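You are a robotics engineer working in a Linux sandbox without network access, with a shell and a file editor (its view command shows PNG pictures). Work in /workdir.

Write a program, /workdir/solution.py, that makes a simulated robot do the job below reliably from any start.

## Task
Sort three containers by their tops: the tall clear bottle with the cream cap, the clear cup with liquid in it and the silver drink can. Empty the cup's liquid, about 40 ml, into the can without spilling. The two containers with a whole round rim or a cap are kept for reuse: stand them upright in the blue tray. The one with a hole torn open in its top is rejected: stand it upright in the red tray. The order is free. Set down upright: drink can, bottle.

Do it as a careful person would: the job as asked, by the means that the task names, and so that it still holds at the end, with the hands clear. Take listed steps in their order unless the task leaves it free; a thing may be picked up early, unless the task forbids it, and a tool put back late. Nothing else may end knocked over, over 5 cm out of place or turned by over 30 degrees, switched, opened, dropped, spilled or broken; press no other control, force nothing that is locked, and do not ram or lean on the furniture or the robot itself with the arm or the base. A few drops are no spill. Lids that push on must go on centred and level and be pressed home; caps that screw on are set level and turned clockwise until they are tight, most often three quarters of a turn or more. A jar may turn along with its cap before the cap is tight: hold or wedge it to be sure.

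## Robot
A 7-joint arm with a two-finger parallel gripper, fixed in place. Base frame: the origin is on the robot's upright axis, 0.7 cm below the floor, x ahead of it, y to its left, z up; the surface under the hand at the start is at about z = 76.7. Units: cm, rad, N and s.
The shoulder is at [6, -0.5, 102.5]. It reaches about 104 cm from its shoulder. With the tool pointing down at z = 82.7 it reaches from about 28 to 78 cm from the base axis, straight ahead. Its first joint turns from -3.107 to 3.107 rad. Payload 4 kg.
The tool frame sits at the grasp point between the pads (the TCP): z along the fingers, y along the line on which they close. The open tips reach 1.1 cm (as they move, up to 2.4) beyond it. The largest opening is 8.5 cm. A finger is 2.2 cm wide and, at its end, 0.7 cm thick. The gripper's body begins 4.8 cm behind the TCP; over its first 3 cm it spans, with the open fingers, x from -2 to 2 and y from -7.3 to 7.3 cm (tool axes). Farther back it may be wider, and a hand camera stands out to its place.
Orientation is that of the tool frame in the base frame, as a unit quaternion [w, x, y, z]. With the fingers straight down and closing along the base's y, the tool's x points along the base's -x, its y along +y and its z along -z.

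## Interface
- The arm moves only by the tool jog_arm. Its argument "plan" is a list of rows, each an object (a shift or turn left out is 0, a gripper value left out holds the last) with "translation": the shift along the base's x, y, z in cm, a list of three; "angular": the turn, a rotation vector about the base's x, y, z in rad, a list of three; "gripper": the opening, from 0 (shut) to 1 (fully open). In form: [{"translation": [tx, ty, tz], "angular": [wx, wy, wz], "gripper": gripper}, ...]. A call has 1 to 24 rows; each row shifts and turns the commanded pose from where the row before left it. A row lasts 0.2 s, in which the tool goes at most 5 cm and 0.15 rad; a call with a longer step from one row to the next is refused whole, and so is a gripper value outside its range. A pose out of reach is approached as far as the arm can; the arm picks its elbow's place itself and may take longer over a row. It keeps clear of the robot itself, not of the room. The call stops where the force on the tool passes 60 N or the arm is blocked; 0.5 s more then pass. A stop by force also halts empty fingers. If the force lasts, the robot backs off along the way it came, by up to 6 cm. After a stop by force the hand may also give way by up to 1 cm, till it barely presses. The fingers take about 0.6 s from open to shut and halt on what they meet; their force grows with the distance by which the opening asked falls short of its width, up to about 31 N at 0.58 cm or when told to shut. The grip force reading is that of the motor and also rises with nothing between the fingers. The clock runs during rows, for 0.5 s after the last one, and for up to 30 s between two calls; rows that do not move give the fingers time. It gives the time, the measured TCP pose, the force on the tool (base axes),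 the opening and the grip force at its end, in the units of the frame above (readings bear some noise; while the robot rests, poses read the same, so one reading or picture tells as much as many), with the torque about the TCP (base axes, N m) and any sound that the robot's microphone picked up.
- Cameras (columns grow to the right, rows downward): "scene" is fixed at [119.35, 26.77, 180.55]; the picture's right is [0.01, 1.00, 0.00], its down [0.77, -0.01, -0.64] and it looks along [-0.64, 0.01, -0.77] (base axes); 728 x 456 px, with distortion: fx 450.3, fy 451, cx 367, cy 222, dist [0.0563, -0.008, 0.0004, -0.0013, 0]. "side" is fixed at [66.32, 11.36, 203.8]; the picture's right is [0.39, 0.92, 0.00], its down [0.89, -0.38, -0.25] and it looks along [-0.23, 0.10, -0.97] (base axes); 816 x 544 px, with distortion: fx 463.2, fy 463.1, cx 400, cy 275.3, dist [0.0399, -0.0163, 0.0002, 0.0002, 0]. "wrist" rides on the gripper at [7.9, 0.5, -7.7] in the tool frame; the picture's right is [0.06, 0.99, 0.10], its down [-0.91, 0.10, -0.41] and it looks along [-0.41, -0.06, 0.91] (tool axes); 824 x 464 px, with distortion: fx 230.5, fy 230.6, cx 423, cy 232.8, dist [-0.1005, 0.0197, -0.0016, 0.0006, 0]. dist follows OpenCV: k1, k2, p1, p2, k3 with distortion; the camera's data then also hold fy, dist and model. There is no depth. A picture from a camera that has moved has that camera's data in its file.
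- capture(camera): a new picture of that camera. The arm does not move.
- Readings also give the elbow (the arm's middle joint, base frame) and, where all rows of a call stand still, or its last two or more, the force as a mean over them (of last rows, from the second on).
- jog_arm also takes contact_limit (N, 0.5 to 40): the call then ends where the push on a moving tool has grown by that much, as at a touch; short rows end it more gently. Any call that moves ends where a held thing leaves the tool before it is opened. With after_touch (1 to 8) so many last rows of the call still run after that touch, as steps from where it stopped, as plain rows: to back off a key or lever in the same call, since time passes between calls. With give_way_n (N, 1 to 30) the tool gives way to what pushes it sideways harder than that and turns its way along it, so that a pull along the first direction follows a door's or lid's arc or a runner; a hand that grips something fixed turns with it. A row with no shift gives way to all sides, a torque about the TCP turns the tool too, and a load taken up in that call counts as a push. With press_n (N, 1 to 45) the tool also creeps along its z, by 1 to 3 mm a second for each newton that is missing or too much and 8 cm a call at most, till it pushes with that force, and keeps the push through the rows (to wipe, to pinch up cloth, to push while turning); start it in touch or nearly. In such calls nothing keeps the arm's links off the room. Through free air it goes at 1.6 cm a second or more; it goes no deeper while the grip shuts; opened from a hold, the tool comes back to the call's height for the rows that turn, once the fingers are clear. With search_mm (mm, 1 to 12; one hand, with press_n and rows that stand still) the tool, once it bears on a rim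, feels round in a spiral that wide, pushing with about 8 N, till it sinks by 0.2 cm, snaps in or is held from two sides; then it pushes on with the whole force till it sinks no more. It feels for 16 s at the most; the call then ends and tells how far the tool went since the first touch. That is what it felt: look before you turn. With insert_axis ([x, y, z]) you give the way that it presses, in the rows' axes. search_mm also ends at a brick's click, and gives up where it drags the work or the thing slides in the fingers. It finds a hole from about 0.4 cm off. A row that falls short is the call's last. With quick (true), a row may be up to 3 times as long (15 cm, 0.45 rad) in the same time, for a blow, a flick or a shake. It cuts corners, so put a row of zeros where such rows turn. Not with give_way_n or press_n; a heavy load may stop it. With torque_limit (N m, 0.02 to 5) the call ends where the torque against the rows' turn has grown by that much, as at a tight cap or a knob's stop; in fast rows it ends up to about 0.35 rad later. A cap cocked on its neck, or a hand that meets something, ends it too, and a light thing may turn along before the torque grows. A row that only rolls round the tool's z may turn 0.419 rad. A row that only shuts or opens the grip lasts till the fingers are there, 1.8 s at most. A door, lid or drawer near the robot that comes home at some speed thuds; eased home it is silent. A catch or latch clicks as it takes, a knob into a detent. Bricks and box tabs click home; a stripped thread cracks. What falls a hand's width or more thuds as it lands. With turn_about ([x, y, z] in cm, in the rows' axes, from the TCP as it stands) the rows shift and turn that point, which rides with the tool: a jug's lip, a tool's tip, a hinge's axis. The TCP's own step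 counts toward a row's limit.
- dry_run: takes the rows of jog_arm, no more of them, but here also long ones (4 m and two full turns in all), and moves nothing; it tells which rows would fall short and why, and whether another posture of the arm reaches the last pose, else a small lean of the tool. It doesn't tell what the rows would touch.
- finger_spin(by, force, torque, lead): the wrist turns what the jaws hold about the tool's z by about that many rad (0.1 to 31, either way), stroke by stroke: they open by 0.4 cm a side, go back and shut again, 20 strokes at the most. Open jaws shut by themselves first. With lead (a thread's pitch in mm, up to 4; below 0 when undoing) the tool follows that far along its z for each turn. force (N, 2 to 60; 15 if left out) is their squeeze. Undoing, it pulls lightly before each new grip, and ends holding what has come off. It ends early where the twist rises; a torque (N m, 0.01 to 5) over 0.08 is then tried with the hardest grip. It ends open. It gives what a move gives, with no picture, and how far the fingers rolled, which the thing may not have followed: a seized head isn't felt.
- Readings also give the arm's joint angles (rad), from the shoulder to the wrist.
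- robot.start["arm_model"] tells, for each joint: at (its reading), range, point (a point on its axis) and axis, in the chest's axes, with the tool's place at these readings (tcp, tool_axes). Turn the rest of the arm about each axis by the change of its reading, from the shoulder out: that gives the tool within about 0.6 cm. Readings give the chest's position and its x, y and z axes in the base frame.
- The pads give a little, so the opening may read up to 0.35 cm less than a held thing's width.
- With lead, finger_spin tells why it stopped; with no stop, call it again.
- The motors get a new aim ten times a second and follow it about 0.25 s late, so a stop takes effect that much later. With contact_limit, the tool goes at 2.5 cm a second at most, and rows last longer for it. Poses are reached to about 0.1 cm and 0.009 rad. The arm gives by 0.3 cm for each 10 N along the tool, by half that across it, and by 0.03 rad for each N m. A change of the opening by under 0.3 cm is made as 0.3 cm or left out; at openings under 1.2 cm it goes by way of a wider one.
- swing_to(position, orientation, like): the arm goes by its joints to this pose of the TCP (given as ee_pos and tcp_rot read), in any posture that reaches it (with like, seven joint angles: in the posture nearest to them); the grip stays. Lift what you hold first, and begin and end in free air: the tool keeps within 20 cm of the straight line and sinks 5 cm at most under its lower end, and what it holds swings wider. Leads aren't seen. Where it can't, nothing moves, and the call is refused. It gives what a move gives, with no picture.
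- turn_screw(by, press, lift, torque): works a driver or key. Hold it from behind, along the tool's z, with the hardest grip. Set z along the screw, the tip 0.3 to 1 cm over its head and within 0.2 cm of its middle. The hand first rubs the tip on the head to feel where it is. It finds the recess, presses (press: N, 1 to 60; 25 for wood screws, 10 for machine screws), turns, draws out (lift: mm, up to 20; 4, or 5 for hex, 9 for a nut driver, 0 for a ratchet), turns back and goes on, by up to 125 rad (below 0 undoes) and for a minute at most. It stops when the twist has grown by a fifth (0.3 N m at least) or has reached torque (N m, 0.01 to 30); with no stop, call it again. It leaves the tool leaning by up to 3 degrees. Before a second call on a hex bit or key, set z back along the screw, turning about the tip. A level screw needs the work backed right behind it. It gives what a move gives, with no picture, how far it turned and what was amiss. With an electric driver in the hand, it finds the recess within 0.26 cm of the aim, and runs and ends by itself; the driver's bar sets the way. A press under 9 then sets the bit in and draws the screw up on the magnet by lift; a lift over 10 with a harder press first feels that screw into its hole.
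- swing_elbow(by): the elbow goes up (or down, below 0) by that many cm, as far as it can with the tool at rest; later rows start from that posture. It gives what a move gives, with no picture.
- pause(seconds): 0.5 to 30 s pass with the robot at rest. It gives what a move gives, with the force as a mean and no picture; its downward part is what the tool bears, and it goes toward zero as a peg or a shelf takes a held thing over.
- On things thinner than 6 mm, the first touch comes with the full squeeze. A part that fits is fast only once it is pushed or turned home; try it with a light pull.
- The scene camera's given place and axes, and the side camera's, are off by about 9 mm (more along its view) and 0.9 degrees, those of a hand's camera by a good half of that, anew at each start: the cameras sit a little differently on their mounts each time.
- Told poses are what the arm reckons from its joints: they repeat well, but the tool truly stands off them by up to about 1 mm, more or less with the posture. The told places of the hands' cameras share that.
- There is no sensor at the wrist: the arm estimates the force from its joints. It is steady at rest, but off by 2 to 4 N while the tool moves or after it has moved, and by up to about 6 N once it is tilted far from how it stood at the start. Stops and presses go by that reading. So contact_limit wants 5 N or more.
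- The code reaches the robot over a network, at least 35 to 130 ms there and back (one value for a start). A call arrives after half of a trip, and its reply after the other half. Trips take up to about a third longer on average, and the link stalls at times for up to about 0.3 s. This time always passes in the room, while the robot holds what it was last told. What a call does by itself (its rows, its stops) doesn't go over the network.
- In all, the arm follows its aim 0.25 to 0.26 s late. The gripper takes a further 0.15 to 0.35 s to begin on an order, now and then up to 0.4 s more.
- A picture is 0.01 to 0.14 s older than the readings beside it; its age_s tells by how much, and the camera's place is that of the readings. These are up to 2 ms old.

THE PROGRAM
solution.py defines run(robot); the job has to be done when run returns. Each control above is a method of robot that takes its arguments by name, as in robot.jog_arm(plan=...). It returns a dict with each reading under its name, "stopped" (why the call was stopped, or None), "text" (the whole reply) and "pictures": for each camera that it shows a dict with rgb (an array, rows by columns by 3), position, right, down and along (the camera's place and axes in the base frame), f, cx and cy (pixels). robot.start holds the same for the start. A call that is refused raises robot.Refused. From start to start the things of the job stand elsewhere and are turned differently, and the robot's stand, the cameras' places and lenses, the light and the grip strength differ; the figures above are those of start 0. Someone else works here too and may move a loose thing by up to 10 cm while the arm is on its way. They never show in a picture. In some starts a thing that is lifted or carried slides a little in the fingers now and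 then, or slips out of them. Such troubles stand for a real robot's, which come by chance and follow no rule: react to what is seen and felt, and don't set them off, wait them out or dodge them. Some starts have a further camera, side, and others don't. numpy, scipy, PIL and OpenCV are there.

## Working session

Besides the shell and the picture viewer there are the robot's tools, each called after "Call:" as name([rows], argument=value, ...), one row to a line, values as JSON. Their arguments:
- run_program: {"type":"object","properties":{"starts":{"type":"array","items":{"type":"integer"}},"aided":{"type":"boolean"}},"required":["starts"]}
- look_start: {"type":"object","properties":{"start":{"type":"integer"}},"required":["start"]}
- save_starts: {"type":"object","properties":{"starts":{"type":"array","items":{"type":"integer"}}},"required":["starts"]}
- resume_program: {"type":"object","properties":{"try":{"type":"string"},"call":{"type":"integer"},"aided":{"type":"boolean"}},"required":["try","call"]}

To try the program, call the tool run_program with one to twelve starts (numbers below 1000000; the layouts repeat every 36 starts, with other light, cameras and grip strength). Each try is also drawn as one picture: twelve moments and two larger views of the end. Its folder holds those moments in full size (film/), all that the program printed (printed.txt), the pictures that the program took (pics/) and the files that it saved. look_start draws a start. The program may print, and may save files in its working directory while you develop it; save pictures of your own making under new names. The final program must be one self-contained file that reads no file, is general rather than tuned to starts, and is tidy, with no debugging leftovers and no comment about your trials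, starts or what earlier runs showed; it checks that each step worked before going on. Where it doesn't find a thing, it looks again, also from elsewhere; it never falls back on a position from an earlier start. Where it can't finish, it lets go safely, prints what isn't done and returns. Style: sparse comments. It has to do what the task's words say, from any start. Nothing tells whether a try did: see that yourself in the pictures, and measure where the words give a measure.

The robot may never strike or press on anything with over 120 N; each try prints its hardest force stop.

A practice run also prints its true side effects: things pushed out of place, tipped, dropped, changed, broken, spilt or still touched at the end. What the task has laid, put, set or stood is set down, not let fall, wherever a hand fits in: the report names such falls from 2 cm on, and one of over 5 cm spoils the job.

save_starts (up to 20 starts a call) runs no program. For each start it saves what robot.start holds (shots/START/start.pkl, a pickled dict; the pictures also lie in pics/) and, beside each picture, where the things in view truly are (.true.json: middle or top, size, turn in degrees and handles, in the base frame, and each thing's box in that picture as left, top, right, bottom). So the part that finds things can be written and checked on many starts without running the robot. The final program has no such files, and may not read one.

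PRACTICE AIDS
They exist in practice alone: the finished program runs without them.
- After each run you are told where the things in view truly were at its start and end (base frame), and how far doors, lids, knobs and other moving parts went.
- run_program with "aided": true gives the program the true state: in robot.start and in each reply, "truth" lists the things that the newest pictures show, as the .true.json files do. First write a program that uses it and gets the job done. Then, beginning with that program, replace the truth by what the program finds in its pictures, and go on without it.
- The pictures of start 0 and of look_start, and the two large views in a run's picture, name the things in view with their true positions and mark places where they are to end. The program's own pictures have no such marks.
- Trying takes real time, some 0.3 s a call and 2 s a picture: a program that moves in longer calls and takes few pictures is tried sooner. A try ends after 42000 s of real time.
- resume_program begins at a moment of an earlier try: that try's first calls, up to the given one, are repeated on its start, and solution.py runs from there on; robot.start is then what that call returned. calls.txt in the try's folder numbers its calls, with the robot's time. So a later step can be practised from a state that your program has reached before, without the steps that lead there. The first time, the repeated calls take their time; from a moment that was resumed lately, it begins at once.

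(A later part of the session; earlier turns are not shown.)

Call:
run_program(starts=[1,2,3,4,5,7,8,13,18,30,36,39], aided=true)

```text
start 1: the program ran to its end; ended at 332 s after 230 calls; force stops 0; side effects: none; picture: runs/009_start1/film.png
truly, at the start (base frame, cm): alcohol dipping cup middle [33.8, -10.6, 79.8], turned -61.0 degrees; empty drink can middle [31.4, 10.3, 84.1], turned -31.0 degrees; blue sorting tray middle [39.1, 28.9, 78.8], turned 179.0 degrees; red sorting tray middle [27.2, 62.6, 78.8], turned -125.0 degrees; alcohol bottle middle [81.9, 17.2, 86.4], turned -157.0 degrees
truly, at the end (base frame, cm): alcohol dipping cup middle [39.1, 24.5, 80.2], turned -34.0 degrees; empty drink can middle [27.1, 62.7, 84.5], turned -22.0 degrees; blue sorting tray middle [39.1, 28.9, 78.8], turned 179.0 degrees; red sorting tray middle [27.2, 62.6, 78.8], turned -125.0 degrees; alcohol bottle middle [39.2, 33.3, 85.6], turned -95.0 degrees; bottle cap middle [39.2, 33.3, 93.8], turned -95.0 degrees; grey heating plate plug middle [50.5, 17.6, 80.0], turned -1.0 degrees; grey USB plug middle [58.3, 17.5, 84.1], turned -1.0 degrees; power strip switch middle [54.6, 17.5, 79.7], turned to -11.0 degrees (shut -11.0, open 11.0); white phone charger middle [58.3, 17.5, 81.1], turned -1.0 degrees; yellow power strip middle [56.1, 17.5, 78.2], turned -1.0 degrees; white charging lead middle [56.9, 8.7, 80.9]; black iron plug middle [61.9, 17.4, 80.0], turned -1.0 degrees
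truly, parts that move: heating plate switch turns from -11 (shut) to 11 (open) degrees: -11 at the start, -11 to -11 on the way, -11 at the end; power strip switch turns from -11 (shut) to 11 (open) degrees: -11 at the start, -11 to -11 on the way, -11 at the end; pliers handle turns from 0 (shut) to 32 (open) degrees: -0 at the start, -0 to -0 on the way, -0 at the end; tweezer leaf turns from 0 (shut) to 4 (open) degrees: -0 at the start, -0 to -0 on the way, -0 at the end; soldering iron switch turns from -11 (shut) to 11 (open) degrees: -11 at the start, -11 to -11 on the way, -11 at the end; mouse wheel turns from -1440 (shut) to 1440 (open) degrees: 0 at the start, 0 to 0 on the way, 0 at the end; right mouse button turns from 0 (shut) to 1 (open) degrees: -0 at the start, -0 to -0 on the way, -0 at the end; parts scale tare button slides from 0 (shut) to 2 (open) mm: -0 at the start, -0 to -0 on the way, -0 at the end

start 2: the program ran to its end; ended at 298 s after 215 calls; force stops 0; side effects: drink can broken; picture: runs/009_start2/film.png
truly, at the start (base frame, cm): alcohol dipping cup middle [34.5, -13.5, 79.9], turned 73.0 degrees; empty drink can middle [36.3, 7.8, 84.2], turned 103.0 degrees; blue sorting tray middle [37.8, 21.2, 78.9], turned -103.0 degrees; red sorting tray middle [41.6, 43.7, 78.9], turned 5.0 degrees; alcohol bottle middle [85.5, 8.7, 86.5], turned -162.0 degrees; grey heating plate plug middle [54.2, 11.7, 80.0], turned -6.0 degrees; grey USB plug middle [62.0, 10.9, 84.1], turned -6.0 degrees; white charging lead middle [60.0, 2.3, 81.0]
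truly, at the end (base frame, cm): alcohol dipping cup middle [33.4, 22.3, 80.3], turned 159.0 degrees; empty drink can middle [36.4, 8.5, 84.2], turned 108.0 degrees; blue sorting tray middle [37.8, 21.2, 78.9], turned -103.0 degrees; red sorting tray middle [41.6, 43.7, 78.9], turned 5.0 degrees; alcohol bottle middle [42.1, 20.2, 85.7], turned -99.0 degrees; bottle cap middle [42.1, 20.2, 93.9], turned -99.0 degrees; grey heating plate plug middle [54.2, 11.7, 80.0], turned -6.0 degrees; grey USB plug middle [62.0, 10.9, 84.1], turned -6.0 degrees; power strip switch middle [58.3, 11.2, 79.8], turned to -11.0 degrees (shut -11.0, open 11.0); white phone charger middle [62.0, 10.9, 81.1], turned -6.0 degrees; white charging lead middle [60.0, 2.3, 81.0]; yellow power strip middle [59.8, 11.1, 78.3], turned -6.0 degrees; black iron plug middle [65.5, 10.5, 80.0], turned -6.0 degrees; grey heating plate cord middle [51.9, -14.6, 77.6]
truly, parts that move: heating plate switch turns from -11 (shut) to 11 (open) degrees: -11 at the start, -11 to -11 on the way, -11 at the end; power strip switch turns from -11 (shut) to 11 (open) degrees: -11 at the start, -11 to -11 on the way, -11 at the end; pliers handle turns from 0 (shut) to 32 (open) degrees: 0 at the start, 0 to 0 on the way, 0 at the end; tweezer leaf turns from 0 (shut) to 4 (open) degrees: -0 at the start, -0 to -0 on the way, -0 at the end; soldering iron switch turns from -11 (shut) to 11 (open) degrees: -11 at the start, -11 to -11 on the way, -11 at the end; parts scale tare button slides from 0 (shut) to 2 (open) mm: -0 at the start, -0 to -0 on the way, -0 at the end
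can stopped: stopped in row 6: the held thing left the tool; the commanded pose is now the measured one

start 3: the program ran to its end; ended at 338 s after 234 calls; force stops 0; side effects: drink can broken; picture: runs/009_start3/film.png
truly, at the start (base frame, cm): alcohol dipping cup middle [41.6, 1.2, 79.2], turned 148.0 degrees; empty drink can middle [42.7, 9.9, 83.5], turned 122.0 degrees; blue sorting tray middle [41.0, 29.6, 78.2], turned 96.0 degrees; red sorting tray middle [27.9, 50.7, 78.2], turned 8.0 degrees; alcohol bottle middle [83.4, 15.2, 85.8], turned -155.0 degrees
truly, at the end (base frame, cm): alcohol dipping cup middle [46.2, 30.2, 79.6], turned 78.0 degrees; empty drink can middle [27.9, 50.7, 83.9], turned 170.0 degrees; blue sorting tray middle [41.0, 29.6, 78.2], turned 96.0 degrees; red sorting tray middle [27.9, 50.7, 78.2], turned 8.0 degrees; alcohol bottle middle [36.6, 29.0, 85.0], turned -103.0 degrees; bottle cap middle [36.6, 29.0, 93.2], turned -103.0 degrees; grey heating plate plug middle [51.9, 14.3, 79.4], turned 1.0 degrees; grey USB plug middle [59.7, 14.5, 83.5], turned 1.0 degrees; power strip switch middle [56.0, 14.4, 79.1], turned to -11.0 degrees (shut -11.0, open 11.0); white phone charger middle [59.7, 14.5, 80.5], turned 1.0 degrees; yellow power strip middle [57.5, 14.4, 77.6], turned 1.0 degrees; white charging lead middle [58.8, 5.7, 80.3]; black iron plug middle [63.3, 14.5, 79.4], turned 1.0 degrees
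truly, parts that move: heating plate switch turns from -11 (shut) to 11 (open) degrees: -11 at the start, -11 to -11 on the way, -11 at the end; power strip switch turns from -11 (shut) to 11 (open) degrees: -11 at the start, -11 to -11 on the way, -11 at the end; pliers handle turns from 0 (shut) to 32 (open) degrees: 0 at the start, 0 to 0 on the way, 0 at the end; tweezer leaf turns from 0 (shut) to 4 (open) degrees: -0 at the start, -0 to -0 on the way, -0 at the end; soldering iron switch turns from -11 (shut) to 11 (open) degrees: -11 at the start, -11 to -11 on the way, -11 at the end
bottle stopped: stopped in row 8: the force on the tool changed by as much as was asked; the commanded pose now lies on the row's line, as far along as the tool got

start 4: the program ran to its end; ended at 292 s after 197 calls; force stops 0; side effects: drink can tipped; drink can broken; spilled 34 ml or g; drink can was dropped, not set down; alcohol bottle was dropped, not set down; something was spilt; picture: runs/009_start4/film.png
truly, at the start (base frame, cm): alcohol dipping cup middle [40.0, -6.8, 79.2], turned -45.0 degrees; empty drink can middle [32.6, 13.2, 83.4], turned -148.0 degrees; blue sorting tray middle [46.7, 29.8, 78.1], turned 95.0 degrees; red sorting tray middle [37.4, 56.7, 78.1], turned -125.0 degrees; alcohol bottle middle [85.7, 18.6, 85.7], turned -155.0 degrees
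truly, at the end (base frame, cm): alcohol dipping cup middle [51.1, 30.2, 79.6], turned 24.0 degrees; empty drink can middle [25.5, 9.2, 78.6], turned -48.0 degrees; blue sorting tray middle [46.7, 29.8, 78.1], turned 95.0 degrees; red sorting tray middle [37.4, 56.7, 78.1], turned -125.0 degrees; alcohol bottle middle [50.8, 41.0, 84.5], turned -159.0 degrees; bottle cap middle [50.8, 41.0, 92.8], turned -159.0 degrees; beige rag middle [59.6, 58.6, 76.2], its own corners [[52.9, 64.9, 76.2], [51.6, 55.2, 76.2], [66.2, 52.5, 76.2], [67.6, 62.2, 76.3]], 100% lying open; white tablet frame middle [70.3, 35.7, 77.6], turned -90.0 degrees; grey heating plate plug middle [54.3, 18.1, 79.3], turned 1.0 degrees; black glass surround middle [57.7, 71.4, 77.2], turned -122.0 degrees; grey USB plug middle [62.1, 18.1, 83.4], turned 1.0 degrees; red pliers middle [63.0, 71.0, 77.6], turned 45.0 degrees; pliers handle middle [61.1, 71.3, 77.8], turned to -0.0 degrees (shut 0.0, open 32.0); grey phone back middle [57.9, 73.3, 76.9], turned -77.0 degrees; tweezer leaf middle [73.9, 54.9, 78.0], turned to -0.0 degrees (shut 0.0, open 4.0); power strip switch middle [58.4, 18.1, 79.0], turned to -11.0 degrees (shut -11.0, open 11.0)
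truly, parts that move: heating plate switch turns from -11 (shut) to 11 (open) degrees: -11 at the start, -11 to -11 on the way, -11 at the end; power strip switch turns from -11 (shut) to 11 (open) degrees: -11 at the start, -11 to -11 on the way, -11 at the end; pliers handle turns from 0 (shut) to 32 (open) degrees: -0 at the start, -0 to -0 on the way, -0 at the end; tweezer leaf turns from 0 (shut) to 4 (open) degrees: -0 at the start, -0 to -0 on the way, -0 at the end; soldering iron switch turns from -11 (shut) to 11 (open) degrees: -11 at the start, -11 to -11 on the way, -11 at the end
can stopped: stopped in row 7: the held thing left the tool; the commanded pose is now the measured one
bottle no way

start 5: the program ran to its end; ended at 322 s after 235 calls; force stops 0; side effects: none; picture: runs/009_start5/film.png
truly, at the start (base frame, cm): alcohol dipping cup middle [40.1, -5.9, 79.2], turned -31.0 degrees; empty drink can middle [34.2, 9.8, 83.5], turned 53.0 degrees; blue sorting tray middle [44.4, 30.5, 78.2], turned 103.0 degrees; red sorting tray middle [29.4, 60.5, 78.2], turned -52.0 degrees; alcohol bottle middle [85.6, 18.5, 85.8], turned -152.0 degrees
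truly, at the end (base frame, cm): alcohol dipping cup middle [48.7, 31.5, 79.6], turned -45.0 degrees; empty drink can middle [29.5, 60.5, 83.9], turned 63.0 degrees; blue sorting tray middle [44.4, 30.5, 78.2], turned 103.0 degrees; red sorting tray middle [29.4, 60.5, 78.2], turned -52.0 degrees; alcohol bottle middle [40.1, 29.6, 85.0], turned -94.0 degrees; bottle cap middle [40.1, 29.6, 93.2], turned -94.0 degrees; grey heating plate plug middle [54.3, 16.1, 79.3], turned 4.0 degrees; grey USB plug middle [62.1, 16.7, 83.5], turned 4.0 degrees; power strip switch middle [58.4, 16.4, 79.1], turned to -11.0 degrees (shut -11.0, open 11.0); white phone charger middle [62.1, 16.7, 80.4], turned 4.0 degrees; yellow power strip middle [59.9, 16.5, 77.6], turned 4.0 degrees; white charging lead middle [61.6, 7.8, 80.3]; black iron plug middle [65.7, 16.9, 79.3], turned 4.0 degrees
truly, parts that move: heating plate switch turns from -11 (shut) to 11 (open) degrees: -11 at the start, -11 to -11 on the way, -11 at the end; power strip switch turns from -11 (shut) to 11 (open) degrees: -11 at the start, -11 to -11 on the way, -11 at the end; pliers handle turns from 0 (shut) to 32 (open) degrees: 0.1 at the start, 0.1 to 0.1 on the way, 0.1 at the end; tweezer leaf turns from 0 (shut) to 4 (open) degrees: -0 at the start, -0 to -0 on the way, -0 at the end; soldering iron switch turns from -11 (shut) to 11 (open) degrees: -11 at the start, -11 to -11 on the way, -11 at the end

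start 7: the program ran to its end; ended at 342 s after 232 calls; force stops 0; side effects: none; picture: runs/009_start7/film.png
truly, at the start (base frame, cm): alcohol dipping cup middle [35.1, -18.7, 78.7], turned -179.0 degrees; empty drink can middle [26.9, -0.8, 82.9], turned -108.0 degrees; blue sorting tray middle [36.8, 39.3, 77.6], turned 10.0 degrees; red sorting tray middle [33.2, 66.9, 77.6], turned -99.0 degrees; alcohol bottle middle [83.9, 13.3, 85.2], turned -159.0 degrees; grey heating plate cord middle [51.4, -11.4, 76.4]; blue test phone middle [58.7, -15.2, 76.0], turned 87.0 degrees; brown power strip cord middle [47.6, -29.0, 76.2]; white charging plug middle [59.1, -7.4, 76.0], turned 84.0 degrees; white charging lead middle [59.3, 5.9, 79.8]; heating plate switch middle [53.5, -36.6, 80.5], turned to -11.0 degrees (shut -11.0, open 11.0); clear screw pot middle [65.9, -12.1, 77.1], turned -93.0 degrees; white cleaning dish middle [66.3, -22.1, 77.4], turned -93.0 degrees; grey USB plug middle [60.4, 14.5, 82.9], turned -3.0 degrees; grey heating plate plug middle [52.6, 14.9, 78.8], turned -3.0 degrees
truly, at the end (base frame, cm): alcohol dipping cup middle [37.5, 35.3, 79.1], turned -122.0 degrees; empty drink can middle [33.2, 67.0, 83.3], turned -109.0 degrees; blue sorting tray middle [36.8, 39.3, 77.6], turned 10.0 degrees; red sorting tray middle [33.2, 66.9, 77.6], turned -99.0 degrees; alcohol bottle middle [36.1, 43.7, 84.4], turned -84.0 degrees; bottle cap middle [36.1, 43.7, 92.7], turned -84.0 degrees; grey heating plate plug middle [52.6, 14.9, 78.8], turned -3.0 degrees; grey USB plug middle [60.4, 14.5, 82.9], turned -3.0 degrees; power strip switch middle [56.7, 14.7, 78.5], turned to -11.0 degrees (shut -11.0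, open 11.0); white phone charger middle [60.4, 14.5, 79.9], turned -3.0 degrees
truly, parts that move: heating plate switch turns from -11 (shut) to 11 (open) degrees: -11 at the start, -11 to -11 on the way, -11 at the end; power strip switch turns from -11 (shut) to 11 (open) degrees: -11 at the start, -11 to -11 on the way, -11 at the end; pliers handle turns from 0 (shut) to 32 (open) degrees: -0 at the start, -0 to -0 on the way, -0 at the end; tweezer leaf turns from 0 (shut) to 4 (open) degrees: -0 at the start, -0 to -0 on the way, -0 at the end; soldering iron switch turns from -11 (shut) to 11 (open) degrees: -11 at the start, -11 to -11 on the way, -11 at the end; parts scale tare button slides from 0 (shut) to 2 (open) mm: -0 at the start, -0 to -0 on the way, -0 at the end

start 8: the program ran to its end; ended at 336 s after 235 calls; force stops 0; side effects: drink can broken; picture: runs/009_start8/film.png
truly, at the start (base frame, cm): alcohol dipping cup middle [32.0, -8.7, 78.4], turned 6.0 degrees; empty drink can middle [35.9, -0.7, 82.7], turned 92.0 degrees; blue sorting tray middle [36.7, 22.9, 77.4], turned 117.0 degrees; red sorting tray middle [32.5, 48.6, 77.4], turned -31.0 degrees; alcohol bottle middle [88.2, 14.1, 85.0], turned -154.0 degrees; grey heating plate plug middle [56.7, 13.0, 78.6], turned 2.0 degrees; grey USB plug middle [64.5, 13.2, 82.7], turned 2.0 degrees; power strip switch middle [60.8, 13.1, 78.3], turned to -11.0 degrees (shut -11.0, open 11.0); white phone charger middle [64.5, 13.2, 79.7], turned 2.0 degrees; yellow power strip middle [62.3, 13.2, 76.8], turned 2.0 degrees
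truly, at the end (base frame, cm): alcohol dipping cup middle [40.9, 24.7, 78.8], turned -85.0 degrees; empty drink can middle [32.5, 48.4, 83.1], turned 118.0 degrees; blue sorting tray middle [36.7, 22.9, 77.4], turned 117.0 degrees; red sorting tray middle [32.5, 48.6, 77.4], turned -31.0 degrees; alcohol bottle middle [32.6, 20.9, 84.2], turned -76.0 degrees; bottle cap middle [32.6, 20.9, 92.4], turned -76.0 degrees; grey heating plate plug middle [56.7, 13.0, 78.6], turned 2.0 degrees; power strip switch middle [60.8, 13.1, 78.3], turned to -11.0 degrees (shut -11.0, open 11.0); grey USB plug middle [64.5, 13.2, 82.7], turned 2.0 degrees; white phone charger middle [64.5, 13.2, 79.7], turned 2.0 degrees
truly, parts that move: power strip switch turns from -11 (shut) to 11 (open) degrees: -11 at the start, -11 to -11 on the way, -11 at the end; heating plate switch turns from -11 (shut) to 11 (open) degrees: -11 at the start, -11 to -11 on the way, -11 at the end; pliers handle turns from 0 (shut) to 32 (open) degrees: 0 at the start, 0 to 0 on the way, 0 at the end; tweezer leaf turns from 0 (shut) to 4 (open) degrees: -0 at the start, -0 to -0 on the way, -0 at the end; soldering iron switch turns from -11 (shut) to 11 (open) degrees: -11 at the start, -11 to -11 on the way, -11 at the end

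start 13: the program ran to its end; ended at 318 s after 230 calls; force stops 0; side effects: none; picture: runs/009_start13/film.png
truly, at the start (base frame, cm): alcohol dipping cup middle [4.3, -22.6, 79.6], turned -64.0 degrees; empty drink can middle [9.0, -33.7, 83.9], turned -81.0 degrees; blue sorting tray middle [28.0, -26.9, 78.6], turned 176.0 degrees; red sorting tray middle [60.0, -22.7, 78.6], turned 13.0 degrees; alcohol bottle middle [21.7, -79.6, 86.2], turned 119.0 degrees; grey heating plate plug middle [18.8, -48.3, 79.8], turned -85.0 degrees; grey USB plug middle [19.5, -56.1, 83.9], turned -85.0 degrees; white charging lead middle [10.7, -57.1, 81.0]; grey heating plate cord middle [-7.5, -51.0, 77.4]; power strip switch middle [19.1, -52.4, 79.5], turned to -11.0 degrees (shut -11.0, open 11.0); white phone charger middle [19.5, -56.1, 80.9], turned -85.0 degrees; white charging plug middle [-2.4, -58.1, 77.0], turned 4.0 degrees; yellow power strip middle [19.3, -53.9, 78.0], turned -85.0 degrees; black iron plug middle [19.8, -59.7, 79.8], turned -85.0 degrees; blue test phone middle [-10.1, -58.7, 77.0], turned 5.0 degrees
truly, at the end (base frame, cm): alcohol dipping cup middle [28.6, -22.0, 80.0], turned -18.0 degrees; empty drink can middle [60.2, -22.7, 84.3], turned -50.0 degrees; blue sorting tray middle [28.0, -26.9, 78.6], turned 176.0 degrees; red sorting tray middle [60.0, -22.7, 78.6], turned 13.0 degrees; alcohol bottle middle [27.8, -31.3, 85.4], turned -177.0 degrees; bottle cap middle [27.8, -31.3, 93.6], turned -177.0 degrees; grey heating plate plug middle [18.8, -48.3, 79.8], turned -85.0 degrees; grey USB plug middle [19.5, -56.1, 83.9], turned -85.0 degrees; power strip switch middle [19.1, -52.4, 79.5],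 turned to -11.0 degrees (shut -11.0, open 11.0); white phone charger middle [19.5, -56.1, 80.9], turned -85.0 degrees; yellow power strip middle [19.3, -53.9, 78.0], turned -85.0 degrees; white charging lead middle [10.7, -57.1, 81.0]; black iron plug middle [19.8, -59.7, 79.8], turned -85.0 degrees
truly, parts that move: power strip switch turns from -11 (shut) to 11 (open) degrees: -11 at the start, -11 to -11 on the way, -11 at the end; pliers handle turns from 0 (shut) to 32 (open) degrees: -0 at the start, -0 to -0 on the way, -0 at the end; tweezer leaf turns from 0 (shut) to 4 (open) degrees: -0 at the start, -0 to -0 on the way, -0 at the end

start 18: the program ran to its end; ended at 313 s after 214 calls; force stops 0; side effects: alcohol bottle tipped; alcohol bottle was dropped, not set down; picture: runs/009_start18/film.png
truly, at the start (base frame, cm): alcohol dipping cup middle [33.0, -8.3, 78.5], turned 37.0 degrees; empty drink can middle [27.5, 9.7, 82.7], turned 157.0 degrees; blue sorting tray middle [40.1, 28.7, 77.4], turned -115.0 degrees; red sorting tray middle [33.0, 56.0, 77.4], turned 125.0 degrees; alcohol bottle middle [86.2, 12.7, 85.0], turned -160.0 degrees
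truly, at the end (base frame, cm): alcohol dipping cup middle [36.1, 30.6, 78.9], turned 119.0 degrees; empty drink can middle [33.0, 55.9, 83.1], turned -123.0 degrees; blue sorting tray middle [40.1, 28.7, 77.4], turned -115.0 degrees; red sorting tray middle [33.0, 56.0, 77.4], turned 125.0 degrees; alcohol bottle middle [55.4, 49.7, 78.8], turned 138.0 degrees; bottle cap middle [60.8, 55.9, 78.8], turned 138.0 degrees
truly, parts that move: heating plate switch turns from -11 (shut) to 11 (open) degrees: -11 at the start, -11 to -11 on the way, -11 at the end; power strip switch turns from -11 (shut) to 11 (open) degrees: -11 at the start, -11 to -11 on the way, -11 at the end; pliers handle turns from 0 (shut) to 32 (open) degrees: -0 at the start, -0 to -0 on the way, -0 at the end; tweezer leaf turns from 0 (shut) to 4 (open) degrees: -0 at the start, -0 to -0 on the way, -0 at the end; soldering iron switch turns from -11 (shut) to 11 (open) degrees: -11 at the start, -11 to -11 on the way, -11 at the end
bottle no way

start 30: the program ran to its end; ended at 332 s after 233 calls; force stops 0; side effects: drink can broken; picture: runs/009_start30/film.png
truly, at the start (base frame, cm): alcohol dipping cup middle [36.3, 5.6, 78.1], turned 69.0 degrees; empty drink can middle [33.5, 13.0, 82.3], turned -140.0 degrees; blue sorting tray middle [38.0, 50.3, 77.0], turned -123.0 degrees; red sorting tray middle [31.6, 76.4, 77.0], turned -94.0 degrees; alcohol bottle middle [87.7, 27.8, 84.6], turned -152.0 degrees
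truly, at the end (base frame, cm): alcohol dipping cup middle [34.3, 52.8, 78.5], turned 81.0 degrees; empty drink can middle [33.6, 13.1, 82.3], turned -140.0 degrees; blue sorting tray middle [38.0, 50.4, 77.0], turned -123.0 degrees; red sorting tray middle [31.6, 76.4, 77.0], turned -94.0 degrees; alcohol bottle middle [41.9, 47.9, 83.8], turned -78.0 degrees; bottle cap middle [41.9, 47.9, 92.1], turned -78.0 degrees; grey heating plate plug middle [56.3, 25.3, 78.2], turned 4.0 degrees; grey USB plug middle [64.1, 25.8, 82.3], turned 4.0 degrees; power strip switch middle [60.4, 25.6, 77.9], turned to -11.0 degrees (shut -11.0, open 11.0); white phone charger middle [64.1, 25.8, 79.3], turned 4.0 degrees; yellow power strip middle [61.9, 25.7, 76.4], turned 4.0 degrees; black iron plug middle [67.7, 26.1, 78.2], turned 4.0 degrees; white charging lead middle [63.0, 16.8, 79.1]
truly, parts that move: heating plate switch turns from -11 (shut) to 11 (open) degrees: -11 at the start, -11 to -11 on the way, -11 at the end; power strip switch turns from -11 (shut) to 11 (open) degrees: -11 at the start, -11 to -11 on the way, -11 at the end; soldering iron switch turns from -11 (shut) to 11 (open) degrees: -11 at the start, -11 to -11 on the way, -11 at the end; pliers handle turns from 0 (shut) to 32 (open) degrees: 0 at the start, 0 to 0 on the way, 0 at the end; tweezer leaf turns from 0 (shut) to 4 (open) degrees: -0 at the start, -0 to -0 on the way, -0 at the end

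start 36: the program ran to its end; ended at 323 s after 232 calls; force stops 0; side effects: drink can broken; picture: runs/009_start36/film.png
truly, at the start (base frame, cm): alcohol dipping cup middle [38.8, -4.4, 79.7], turned -114.0 degrees; empty drink can middle [30.3, 12.0, 84.0], turned 58.0 degrees; blue sorting tray middle [39.7, 37.8, 78.7], turned -9.0 degrees; red sorting tray middle [30.7, 69.4, 78.7], turned 176.0 degrees; alcohol bottle middle [86.7, 24.2, 86.3], turned -157.0 degrees
truly, at the end (base frame, cm): alcohol dipping cup middle [39.0, 33.5, 80.1], turned -90.0 degrees; empty drink can middle [30.7, 69.6, 84.4], turned 51.0 degrees; blue sorting tray middle [39.7, 37.8, 78.7], turned -9.0 degrees; red sorting tray middle [30.7, 69.4, 78.7], turned 176.0 degrees; alcohol bottle middle [40.4, 42.1, 85.5], turned -83.0 degrees; bottle cap middle [40.4, 42.1, 93.7], turned -83.0 degrees; grey heating plate plug middle [55.2, 24.6, 79.8], turned -1.0 degrees; grey USB plug middle [63.0, 24.5, 84.0], turned -1.0 degrees; power strip switch middle [59.3, 24.5, 79.6], turned to -11.0 degrees (shut -11.0, open 11.0); white phone charger middle [63.0, 24.5, 80.9], turned -1.0 degrees; yellow power strip middle [60.8, 24.5, 78.1], turned -1.0 degrees; white charging lead middle [62.5, 15.6, 81.0]; black iron plug middle [66.6, 24.4, 79.8], turned -1.0 degrees
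truly, parts that move: heating plate switch turns from -11 (shut) to 11 (open) degrees: -11 at the start, -11 to -11 on the way, -11 at the end; power strip switch turns from -11 (shut) to 11 (open) degrees: -11 at the start, -11 to -11 on the way, -11 at the end; soldering iron switch turns from -11 (shut) to 11 (open) degrees: -11 at the start, -11 to -11 on the way, -11 at the end; parts scale tare button slides from 0 (shut) to 2 (open) mm: -0 at the start, -0 to -0 on the way, -0 at the end; tweezer leaf turns from 0 (shut) to 4 (open) degrees: -0 at the start, -0 to -0 on the way, -0 at the end; pliers handle turns from 0 (shut) to 32 (open) degrees: -0 at the start, -0 to -0 on the way, -0 at the end

start 39: the program ran to its end; ended at 331 s after 231 calls; force stops 0; side effects: none; picture: runs/009_start39/film.png
truly, at the start (base frame, cm): alcohol dipping cup middle [41.6, 1.2, 79.2], turned 148.0 degrees; empty drink can middle [42.7, 9.9, 83.5], turned 122.0 degrees; blue sorting tray middle [41.0, 29.6, 78.2], turned 96.0 degrees; red sorting tray middle [27.9, 50.7, 78.2], turned 8.0 degrees; alcohol bottle middle [83.4, 15.2, 85.8], turned -155.0 degrees; grey heating plate plug middle [51.9, 14.3, 79.4], turned 1.0 degrees; grey USB plug middle [59.7, 14.5, 83.5], turned 1.0 degrees
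truly, at the end (base frame, cm): alcohol dipping cup middle [45.3, 30.1, 79.6], turned 74.0 degrees; empty drink can middle [27.8, 50.8, 83.9], turned 170.0 degrees; blue sorting tray middle [41.0, 29.6, 78.2], turned 96.0 degrees; red sorting tray middle [27.9, 50.7, 78.2], turned 8.0 degrees; alcohol bottle middle [36.6, 29.1, 85.0], turned -102.0 degrees; bottle cap middle [36.6, 29.1, 93.2], turned -102.0 degrees; grey heating plate plug middle [51.9, 14.3, 79.4], turned 1.0 degrees; grey USB plug middle [59.7, 14.5, 83.5], turned 1.0 degrees; power strip switch middle [56.0, 14.4, 79.1], turned to -11.0 degrees (shut -11.0, open 11.0); white phone charger middle [59.7, 14.5, 80.5], turned 1.0 degrees; yellow power strip middle [57.5, 14.4, 77.6], turned 1.0 degrees; white charging lead middle [58.8, 5.7, 80.3]; black iron plug middle [63.3, 14.5, 79.4], turned 1.0 degrees
truly, parts that move: heating plate switch turns from -11 (shut) to 11 (open) degrees: -11 at the start, -11 to -11 on the way, -11 at the end; power strip switch turns from -11 (shut) to 11 (open) degrees: -11 at the start, -11 to -11 on the way, -11 at the end; pliers handle turns from 0 (shut) to 32 (open) degrees: 0 at the start, 0 to 0 on the way, 0 at the end; tweezer leaf turns from 0 (shut) to 4 (open) degrees: -0 at the start, -0 to -0 on the way, -0 at the end; soldering iron switch turns from -11 (shut) to 11 (open) degrees: -11 at the start, -11 to -11 on the way, -11 at the end
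```

```bash
cd /workdir; for s in 1 5 7 13 18 39 2 3 4 8 30 36; do echo -n "$s: "; for o in cup can bottle; do echo -n " | $o "; grep -A3 "capture at $o" runs/009_start$s/log.txt | grep -o " g [0-9.]* [0-9.]*" | tr -d 'g\n'; done; echo; done; grep -h -e MOVED -e REFUSED -e DRY -e FAILED runs/009*/log.txt | cut -c1-220; grep -e "left the tool" runs/009*/log.txt | cut -c1-110; grep -h touch runs/009*/log.txt | cut -c1-60 | head -12; grep -ho "NOTE.*" runs/009*/log.txt | sed 's/[0-9.]\+/N/g' | cut -c1-200 | sort | uniq -c
```

```text
1:  | cup   7.33 0.0  6.75 23.3  6.75 61.8 | can   6.21 0.0  5.44 2.7  5.09 16.9 | bottle   3.78 0.0  3.2 13.4  3.2 75.9
5:  | cup   7.33 0.0  6.75 17.3  6.75 17.3 | can   6.24 0.0  5.47 0.7  5.41 14.3 | bottle   3.71 0.1  3.17 17.9  3.17 25.6
7:  | cup   7.31 0.0  6.76 17.7  6.76 18.4 | can   6.21 0.2  5.48 2.1  5.39 14.3 | bottle   3.68 0.0  3.19 18.4  3.19 24.0
13:  | cup   7.31 0.1  6.77 18.1  6.8 61.5 | can   6.19 0.0  5.47 4.6  5.0 14.6 | bottle   3.77 0.0  3.16 15.3  3.16 61.0
18:  | cup   7.32 0.1  6.79 17.7  6.79 36.0 | can   6.24 0.1  5.52 3.2  5.47 21.2 | bottle   3.72 0.0  3.19 17.0  3.19 35.7
39:  | cup   7.32 0.0  6.79 16.1  6.79 51.9 | can   6.24 0.1  5.45 0.7  5.33 30.7 | bottle   3.67 0.0  3.19 16.1  3.19 52.0
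2:  | cup   7.31 0.1  6.83 25.6  6.83 82.9 | can   6.26 0.0  5.44 1.3  4.73 3.5 | bottle   3.77 0.1  3.2 22.9  3.2 82.7
3:  | cup   7.33 0.1  6.8 18.4  6.8 39.7 | can   6.24 0.0  5.44 1.1  4.91 7.1 | bottle   3.76 0.1  3.19 18.4  3.19 38.6
4:  | cup   7.33 0.1  6.77 12.4  6.8 68.9 | can   6.24 0.1  5.44 0.9  4.76 10.5 | bottle   3.76 0.0  3.2 20.1  3.2 70.6
8:  | cup   7.33 0.1  6.8 19.9  6.8 34.5 | can   6.24 0.0  5.48 1.5  5.08 8.2 | bottle   3.67 0.0  3.19 20.1  3.19 34.1
30:  | cup   7.33 0.0  6.73 16.6  6.76 62.3 | can   6.19 0.1  5.47 2.8  4.83 0.1 | bottle   3.69 0.1  3.15 18.4  3.15 60.2
36:  | cup   7.33 0.0  6.8 18.0  6.8 61.5 | can   6.25 0.1  5.43 0.6  4.69 11.0 | bottle   3.76 0.0  3.17 17.4  3.17 61.9
   # REFUSED swing_to it found no way there; nothing moved
   # STATION FAILED -19.914618362407772 48 [[ 1.61  0.37 -0.3   2.05  0.79  1.26 -2.5 ]
   # REFUSED swing_to it found no way there; nothing moved
   # STATION FAILED -19.914618362407772 45 [[ 1.85  0.18  0.    1.83  0.7   1.54 -2.17]
   # REFUSED swing_to it found no way there; nothing moved
   # STATION FAILED -19.914618362407772 45 [[ 1.48  0.19 -0.45  1.83  0.75  1.6  -2.24]
   # REFUSED swing_to it found no way there; nothing moved
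   # STATION FAILED -23.788906628129638 45 [[ 1.89  0.24  0.3   1.73  0.7   1.43 -1.99]
   # REFUSED swing_to it found no way there; nothing moved
   # STATION FAILED 76.21109337187036 45 [[-0.68  0.34 -0.45  1.62 -0.63  1.44  1.94]
   # REFUSED swing_to it found no way there; nothing moved
   # STATION FAILED 16.415688714775293 48 [[ 0.72  0.32 -0.15  2.08 -1.76 -0.42  1.36]
   # REFUSED swing_to it found no way there; nothing moved
   # STATION FAILED 16.415688714775293 48 [[ 0.49  0.34 -0.45  2.08 -1.7  -0.53  1.32]
   # REFUSED swing_to it found no way there; nothing moved
   # STATION FAILED 6.415688714775293 48 [[ 0.81  0.36 -0.15  2.01 -1.89 -0.6   1.29]
runs/009_start2/log.txt:139 jog_arm 208.9 [36.28, 7.77, 96.53] F [-2.3, 2.7, -0.1] g 4.69 0.0 q [-0.28, 0.16, 
runs/009_start2/log.txt:   # TROUBLE stopped: stopped in row 6: the held thing left the tool; the commanded po
runs/009_start30/log.txt:136 jog_arm 210.6 [33.52, 13.0, 86.33] F [0.8, 0.1, 0.5] g 4.83 0.1 q [-0.22, 0.45, -
runs/009_start4/log.txt:139 jog_arm 225.5 [32.59, 13.22, 98.8] F [0.4, -1.0, -0.8] g 4.73 9.8 q [1.1, 0.14, 0.
runs/009_start4/log.txt:   # TROUBLE stopped: stopped in row 7: the held thing left the tool; the commanded po
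   # touch [ 0.00679059 -0.04067014  0.1       ] stopped in 
   # touch [0.01 0.02 0.17] stopped in row 13: the force on 
   # touch [ 0.04320941 -0.00932986  0.14      ] stopped in 
   # touch [-0.04692848 -0.01928182 -0.12      ] stopped in 
   # touch [ 0.05 -0.02  0.21] stopped in row 14: the force 
   # touch [ 0.07692848 -0.01071818  0.16      ] stopped in 
   # touch [-0.00224574  0.01047965  0.14      ] stopped in 
   # touch [-0.03  0.05  0.17] stopped in row 14: the force 
   # touch [0.01722829 0.04021536 0.13      ] stopped in row
   # touch [-0.04722829  0.04978464  0.2       ] stopped in 
   # touch [ 0.04410366 -0.01992524 -0.47      ] stopped in 
   # touch [ 0.03 -0.04  0.19] stopped in row 12: the force 
     31 NOTE ["stopped in row N: the force on the tool changed by as much as was asked; the commanded pose now lies on the row's line, as far along as the tool got"]
      1 NOTE ['heard: crack', 'stopped in row N: the held thing left the tool; the commanded pose is now the measured one']
      5 NOTE ['heard: crack']
      2 NOTE ['heard: thud']
      1 NOTE ['heard: thud, thud']
      2 NOTE ['stopped in row N: the held thing left the tool; the commanded pose is now the measured one']
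```

```bash
cd /workdir && f() { sed 's/ q \[[^]]*\]//; s/NOTE.*stopped.*measured one//' | cut -c1-170; }; for s in 2 4 30; do echo == $s; grep -A8 "capture at can" runs/009_start$s/log.txt | f; done; for s in 4 18; do echo == $s; grep -A16 "capture at bottle" runs/009_start$s/log.txt | f; done; echo; grep -B7 -A2 TROUBLE runs/009_start3/log.txt | f
```

```text
== 2
132 capture at can
133 jog_arm 201.7 [36.33, 7.78, 88.17] F [-2.4, 2.7, 0.7] g 6.26 0.0  
134 jog_arm 203.0 [36.34, 7.78, 88.19] F [-2.2, 2.0, 0.8] g 5.44 1.3  
135 jog_arm 204.6 [36.29, 7.79, 88.24] F [-1.0, 1.6, 2.8] g 4.73 3.5  NOTE ['heard: crack']
136 jog_arm 206.3 [36.3, 7.82, 90.21] F [1.1, 3.3, -0.5] g 4.73 2.9  
138 capture lifted can can [36.3, 7.9, 86.1] tilt 0 rel [0.0, 0.1, -4.1]
139 jog_arm 208.9 [36.28, 7.77, 96.53] F [-2.3, 2.7, -0.1] g 4.69 0.0 STOP stopped in row 6: the held thing left the tool; the commanded pose is now the measured one ']
   # TROUBLE stopped: stopped in row 6: the held thing left the tool; the commanded pose is now the measured one
141 capture trouble can [36.4, 8.5, 84.2] tilt 0 rel [0.1, 0.7, -12.3]
== 4
132 capture at can
133 jog_arm 217.3 [32.6, 13.18, 87.39] F [0.1, -1.5, 0.9] g 6.24 0.1  
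134 jog_arm 219.2 [32.61, 13.19, 87.4] F [0.3, -1.5, 1.5] g 5.44 0.9  
135 jog_arm 220.8 [32.61, 13.24, 87.53] F [0.4, -0.7, 3.4] g 4.76 10.5  NOTE ['heard: crack']
136 jog_arm 222.6 [32.57, 13.23, 89.39] F [0.1, -2.1, -1.1] g 4.76 10.2  
138 capture lifted can can [32.6, 13.2, 85.3] tilt 0 rel [0.0, -0.0, -4.1]
139 jog_arm 225.5 [32.59, 13.22, 98.8] F [0.4, -1.0, -0.8] g 4.73 9.8 STOP stopped in row 7: the held thing left the tool; the commanded pose is now the measured one ']
   # TROUBLE stopped: stopped in row 7: the held thing left the tool; the commanded pose is now the measured one
141 capture trouble can [32.6, 13.2, 94.7] tilt 0 rel [0.0, -0.0, -4.1]
== 30
133 capture at can
134 jog_arm 206.9 [33.51, 13.03, 86.3] F [0.5, 0.2, 0.8] g 6.19 0.1  
135 jog_arm 208.4 [33.51, 13.03, 86.31] F [0.5, 0.2, 1.1] g 5.47 2.8  
136 jog_arm 210.6 [33.52, 13.0, 86.33] F [0.8, 0.1, 0.5] g 4.83 0.1 STOP stopped in row 3: the held thing left the tool; the commanded pose is now the measured one ']
137 jog_arm 212.3 [33.58, 12.95, 88.28] F [-0.1, 1.3, -0.5] g 4.83 0.1  
139 capture lifted can can [33.6, 13.1, 82.3] tilt 0 rel [0.1, 0.1, -6.0]
140 jog_arm 216.2 [33.53, 12.97, 102.86] F [0.6, 0.9, 0.6] g 4.83 0.0  
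142 capture high can
143 swing_to 220.8 [37.8, 52.08, 102.81] F [0.5, 1.4, 0.6] g 4.83 0.0  
== 4
164 capture at bottle
165 jog_arm 257.2 [85.7, 18.59, 94.24] F [-1.3, -2.9, -0.2] g 3.76 0.0  
166 jog_arm 258.8 [85.69, 18.61, 94.24] F [-1.4, -2.9, -0.1] g 3.2 20.1  
167 jog_arm 260.4 [85.69, 18.61, 94.24] F [-1.3, -3.0, -0.2] g 3.2 70.6  
168 jog_arm 262.1 [85.68, 18.57, 96.19] F [-0.4, -2.3, -2.7] g 3.16 70.2  
170 capture lifted bottle bottle [85.7, 18.6, 87.7] tilt 0 rel [0.0, 0.0, -8.5]
171 jog_arm 265.8 [85.66, 18.65, 109.55] F [-0.5, -2.5, 0.2] g 3.16 70.6  
173 capture high bottle bottle [85.7, 18.6, 101.0] tilt 0 rel [0.0, -0.0, -8.5]
174 swing_to 270.4 [50.9, 41.13, 109.51] F [0.3, -2.8, -1.4] g 3.16 70.8  
   # REFUSED swing_to it found no way there; nothing moved
   # STATION FAILED -23.788906628129638 45 [[ 1.89  0.24  0.3   1.73  0.7   1.43 -1.99]
 [ 1.63  0.66  0.3   1.08  0.53  1.76 -1.97]]
   # REFUSED swing_to it found no way there; nothing moved
   # STATION FAILED 76.21109337187036 45 [[-0.68  0.34 -0.45  1.62 -0.63  1.44  1.94]
 [-0.97 -0.14 -0.45  2.12 -0.87  1.35  1.94]]
   # TROUBLE no way
178 capture trouble bottle [50.9, 41.1, 101.0] tilt 0 rel [-0.0, -0.0, -8.5]
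== 18
181 capture at bottle
182 jog_arm 277.8 [86.23, 12.68, 93.53] F [-4.0, -3.5, 6.0] g 3.72 0.0  
183 jog_arm 279.5 [86.23, 12.69, 93.53] F [-3.7, -3.3, 6.1] g 3.19 17.0  
184 jog_arm 281.1 [86.23, 12.69, 93.53] F [-3.8, -3.3, 6.2] g 3.19 35.7  
185 jog_arm 282.9 [86.19, 12.7, 95.54] F [-4.3, -3.3, -1.6] g 3.19 34.6  
187 capture lifted bottle bottle [86.2, 12.7, 87.1] tilt 0 rel [0.0, -0.0, -8.4]
188 jog_arm 286.6 [86.13, 12.7, 108.84] F [-3.5, -1.6, -1.6] g 3.19 35.6  
190 capture high bottle bottle [86.1, 12.8, 100.3] tilt 0 rel [-0.0, 0.1, -8.5]
191 swing_to 291.0 [47.09, 40.85, 108.77] F [-3.0, -2.4, 1.7] g 3.19 35.5  
   # REFUSED swing_to it found no way there; nothing moved
   # STATION FAILED -19.914618362407772 45 [[ 1.85  0.18  0.    1.83  0.7   1.54 -2.17]
 [ 1.64  0.55  0.    1.26  0.63  1.8  -2.2 ]]
   # REFUSED swing_to it found no way there; nothing moved
   # STATION FAILED -19.914618362407772 45 [[ 1.48  0.19 -0.45  1.83  0.75  1.6  -2.24]
 [ 1.39  0.58 -0.45  1.26  0.79  1.92 -2.35]]
   # TROUBLE no way
195 capture trouble bottle [47.1, 40.9, 100.4] tilt 0 rel [-0.0, 0.0, -8.5]

198 capture insB blue tray bottle [32.3, 8.7, 98.6] tilt 0 rel [-0.0, -0.0, -11.0]
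199 swing_to 300.1 [36.67, 29.2, 109.6] F [-2.2, 0.4, -2.4] g 3.19 40.3  
   # station 50 45 0.16 [ 0.22  0.1   0.    1.89 -0.86  1.17  1.77]
202 capture over blue tray bottle [36.7, 29.1, 98.6] tilt 0 rel [0.0, -0.1, -11.0]
203 jog_arm 303.6 [36.58, 29.18, 99.4] F [-1.2, -0.3, -2.6] g 3.19 40.7  
205 capture low blue tray bottle [36.6, 29.0, 88.4] tilt 0 rel [0.0, -0.2, -11.1]
206 jog_arm 307.4 [36.57, 29.19, 96.1] F [-0.8, -0.5, 0.2] g 3.19 40.6 STOP stopped in row 8: the force on the tool changed by as much as was asked; the commanded pose no
   # TROUBLE stopped: stopped in row 8: the force on the tool changed by as much as was asked; the commanded pose now lies on the row's line, as far along as the tool got
208 capture trouble bottle [36.6, 29.1, 85.0] tilt 0 rel [0.0, -0.1, -11.1]
210 jog_arm 313.2 [36.58, 29.18, 96.09] F [-0.4, 0.0, -0.9] g 8.53 0.0  
```

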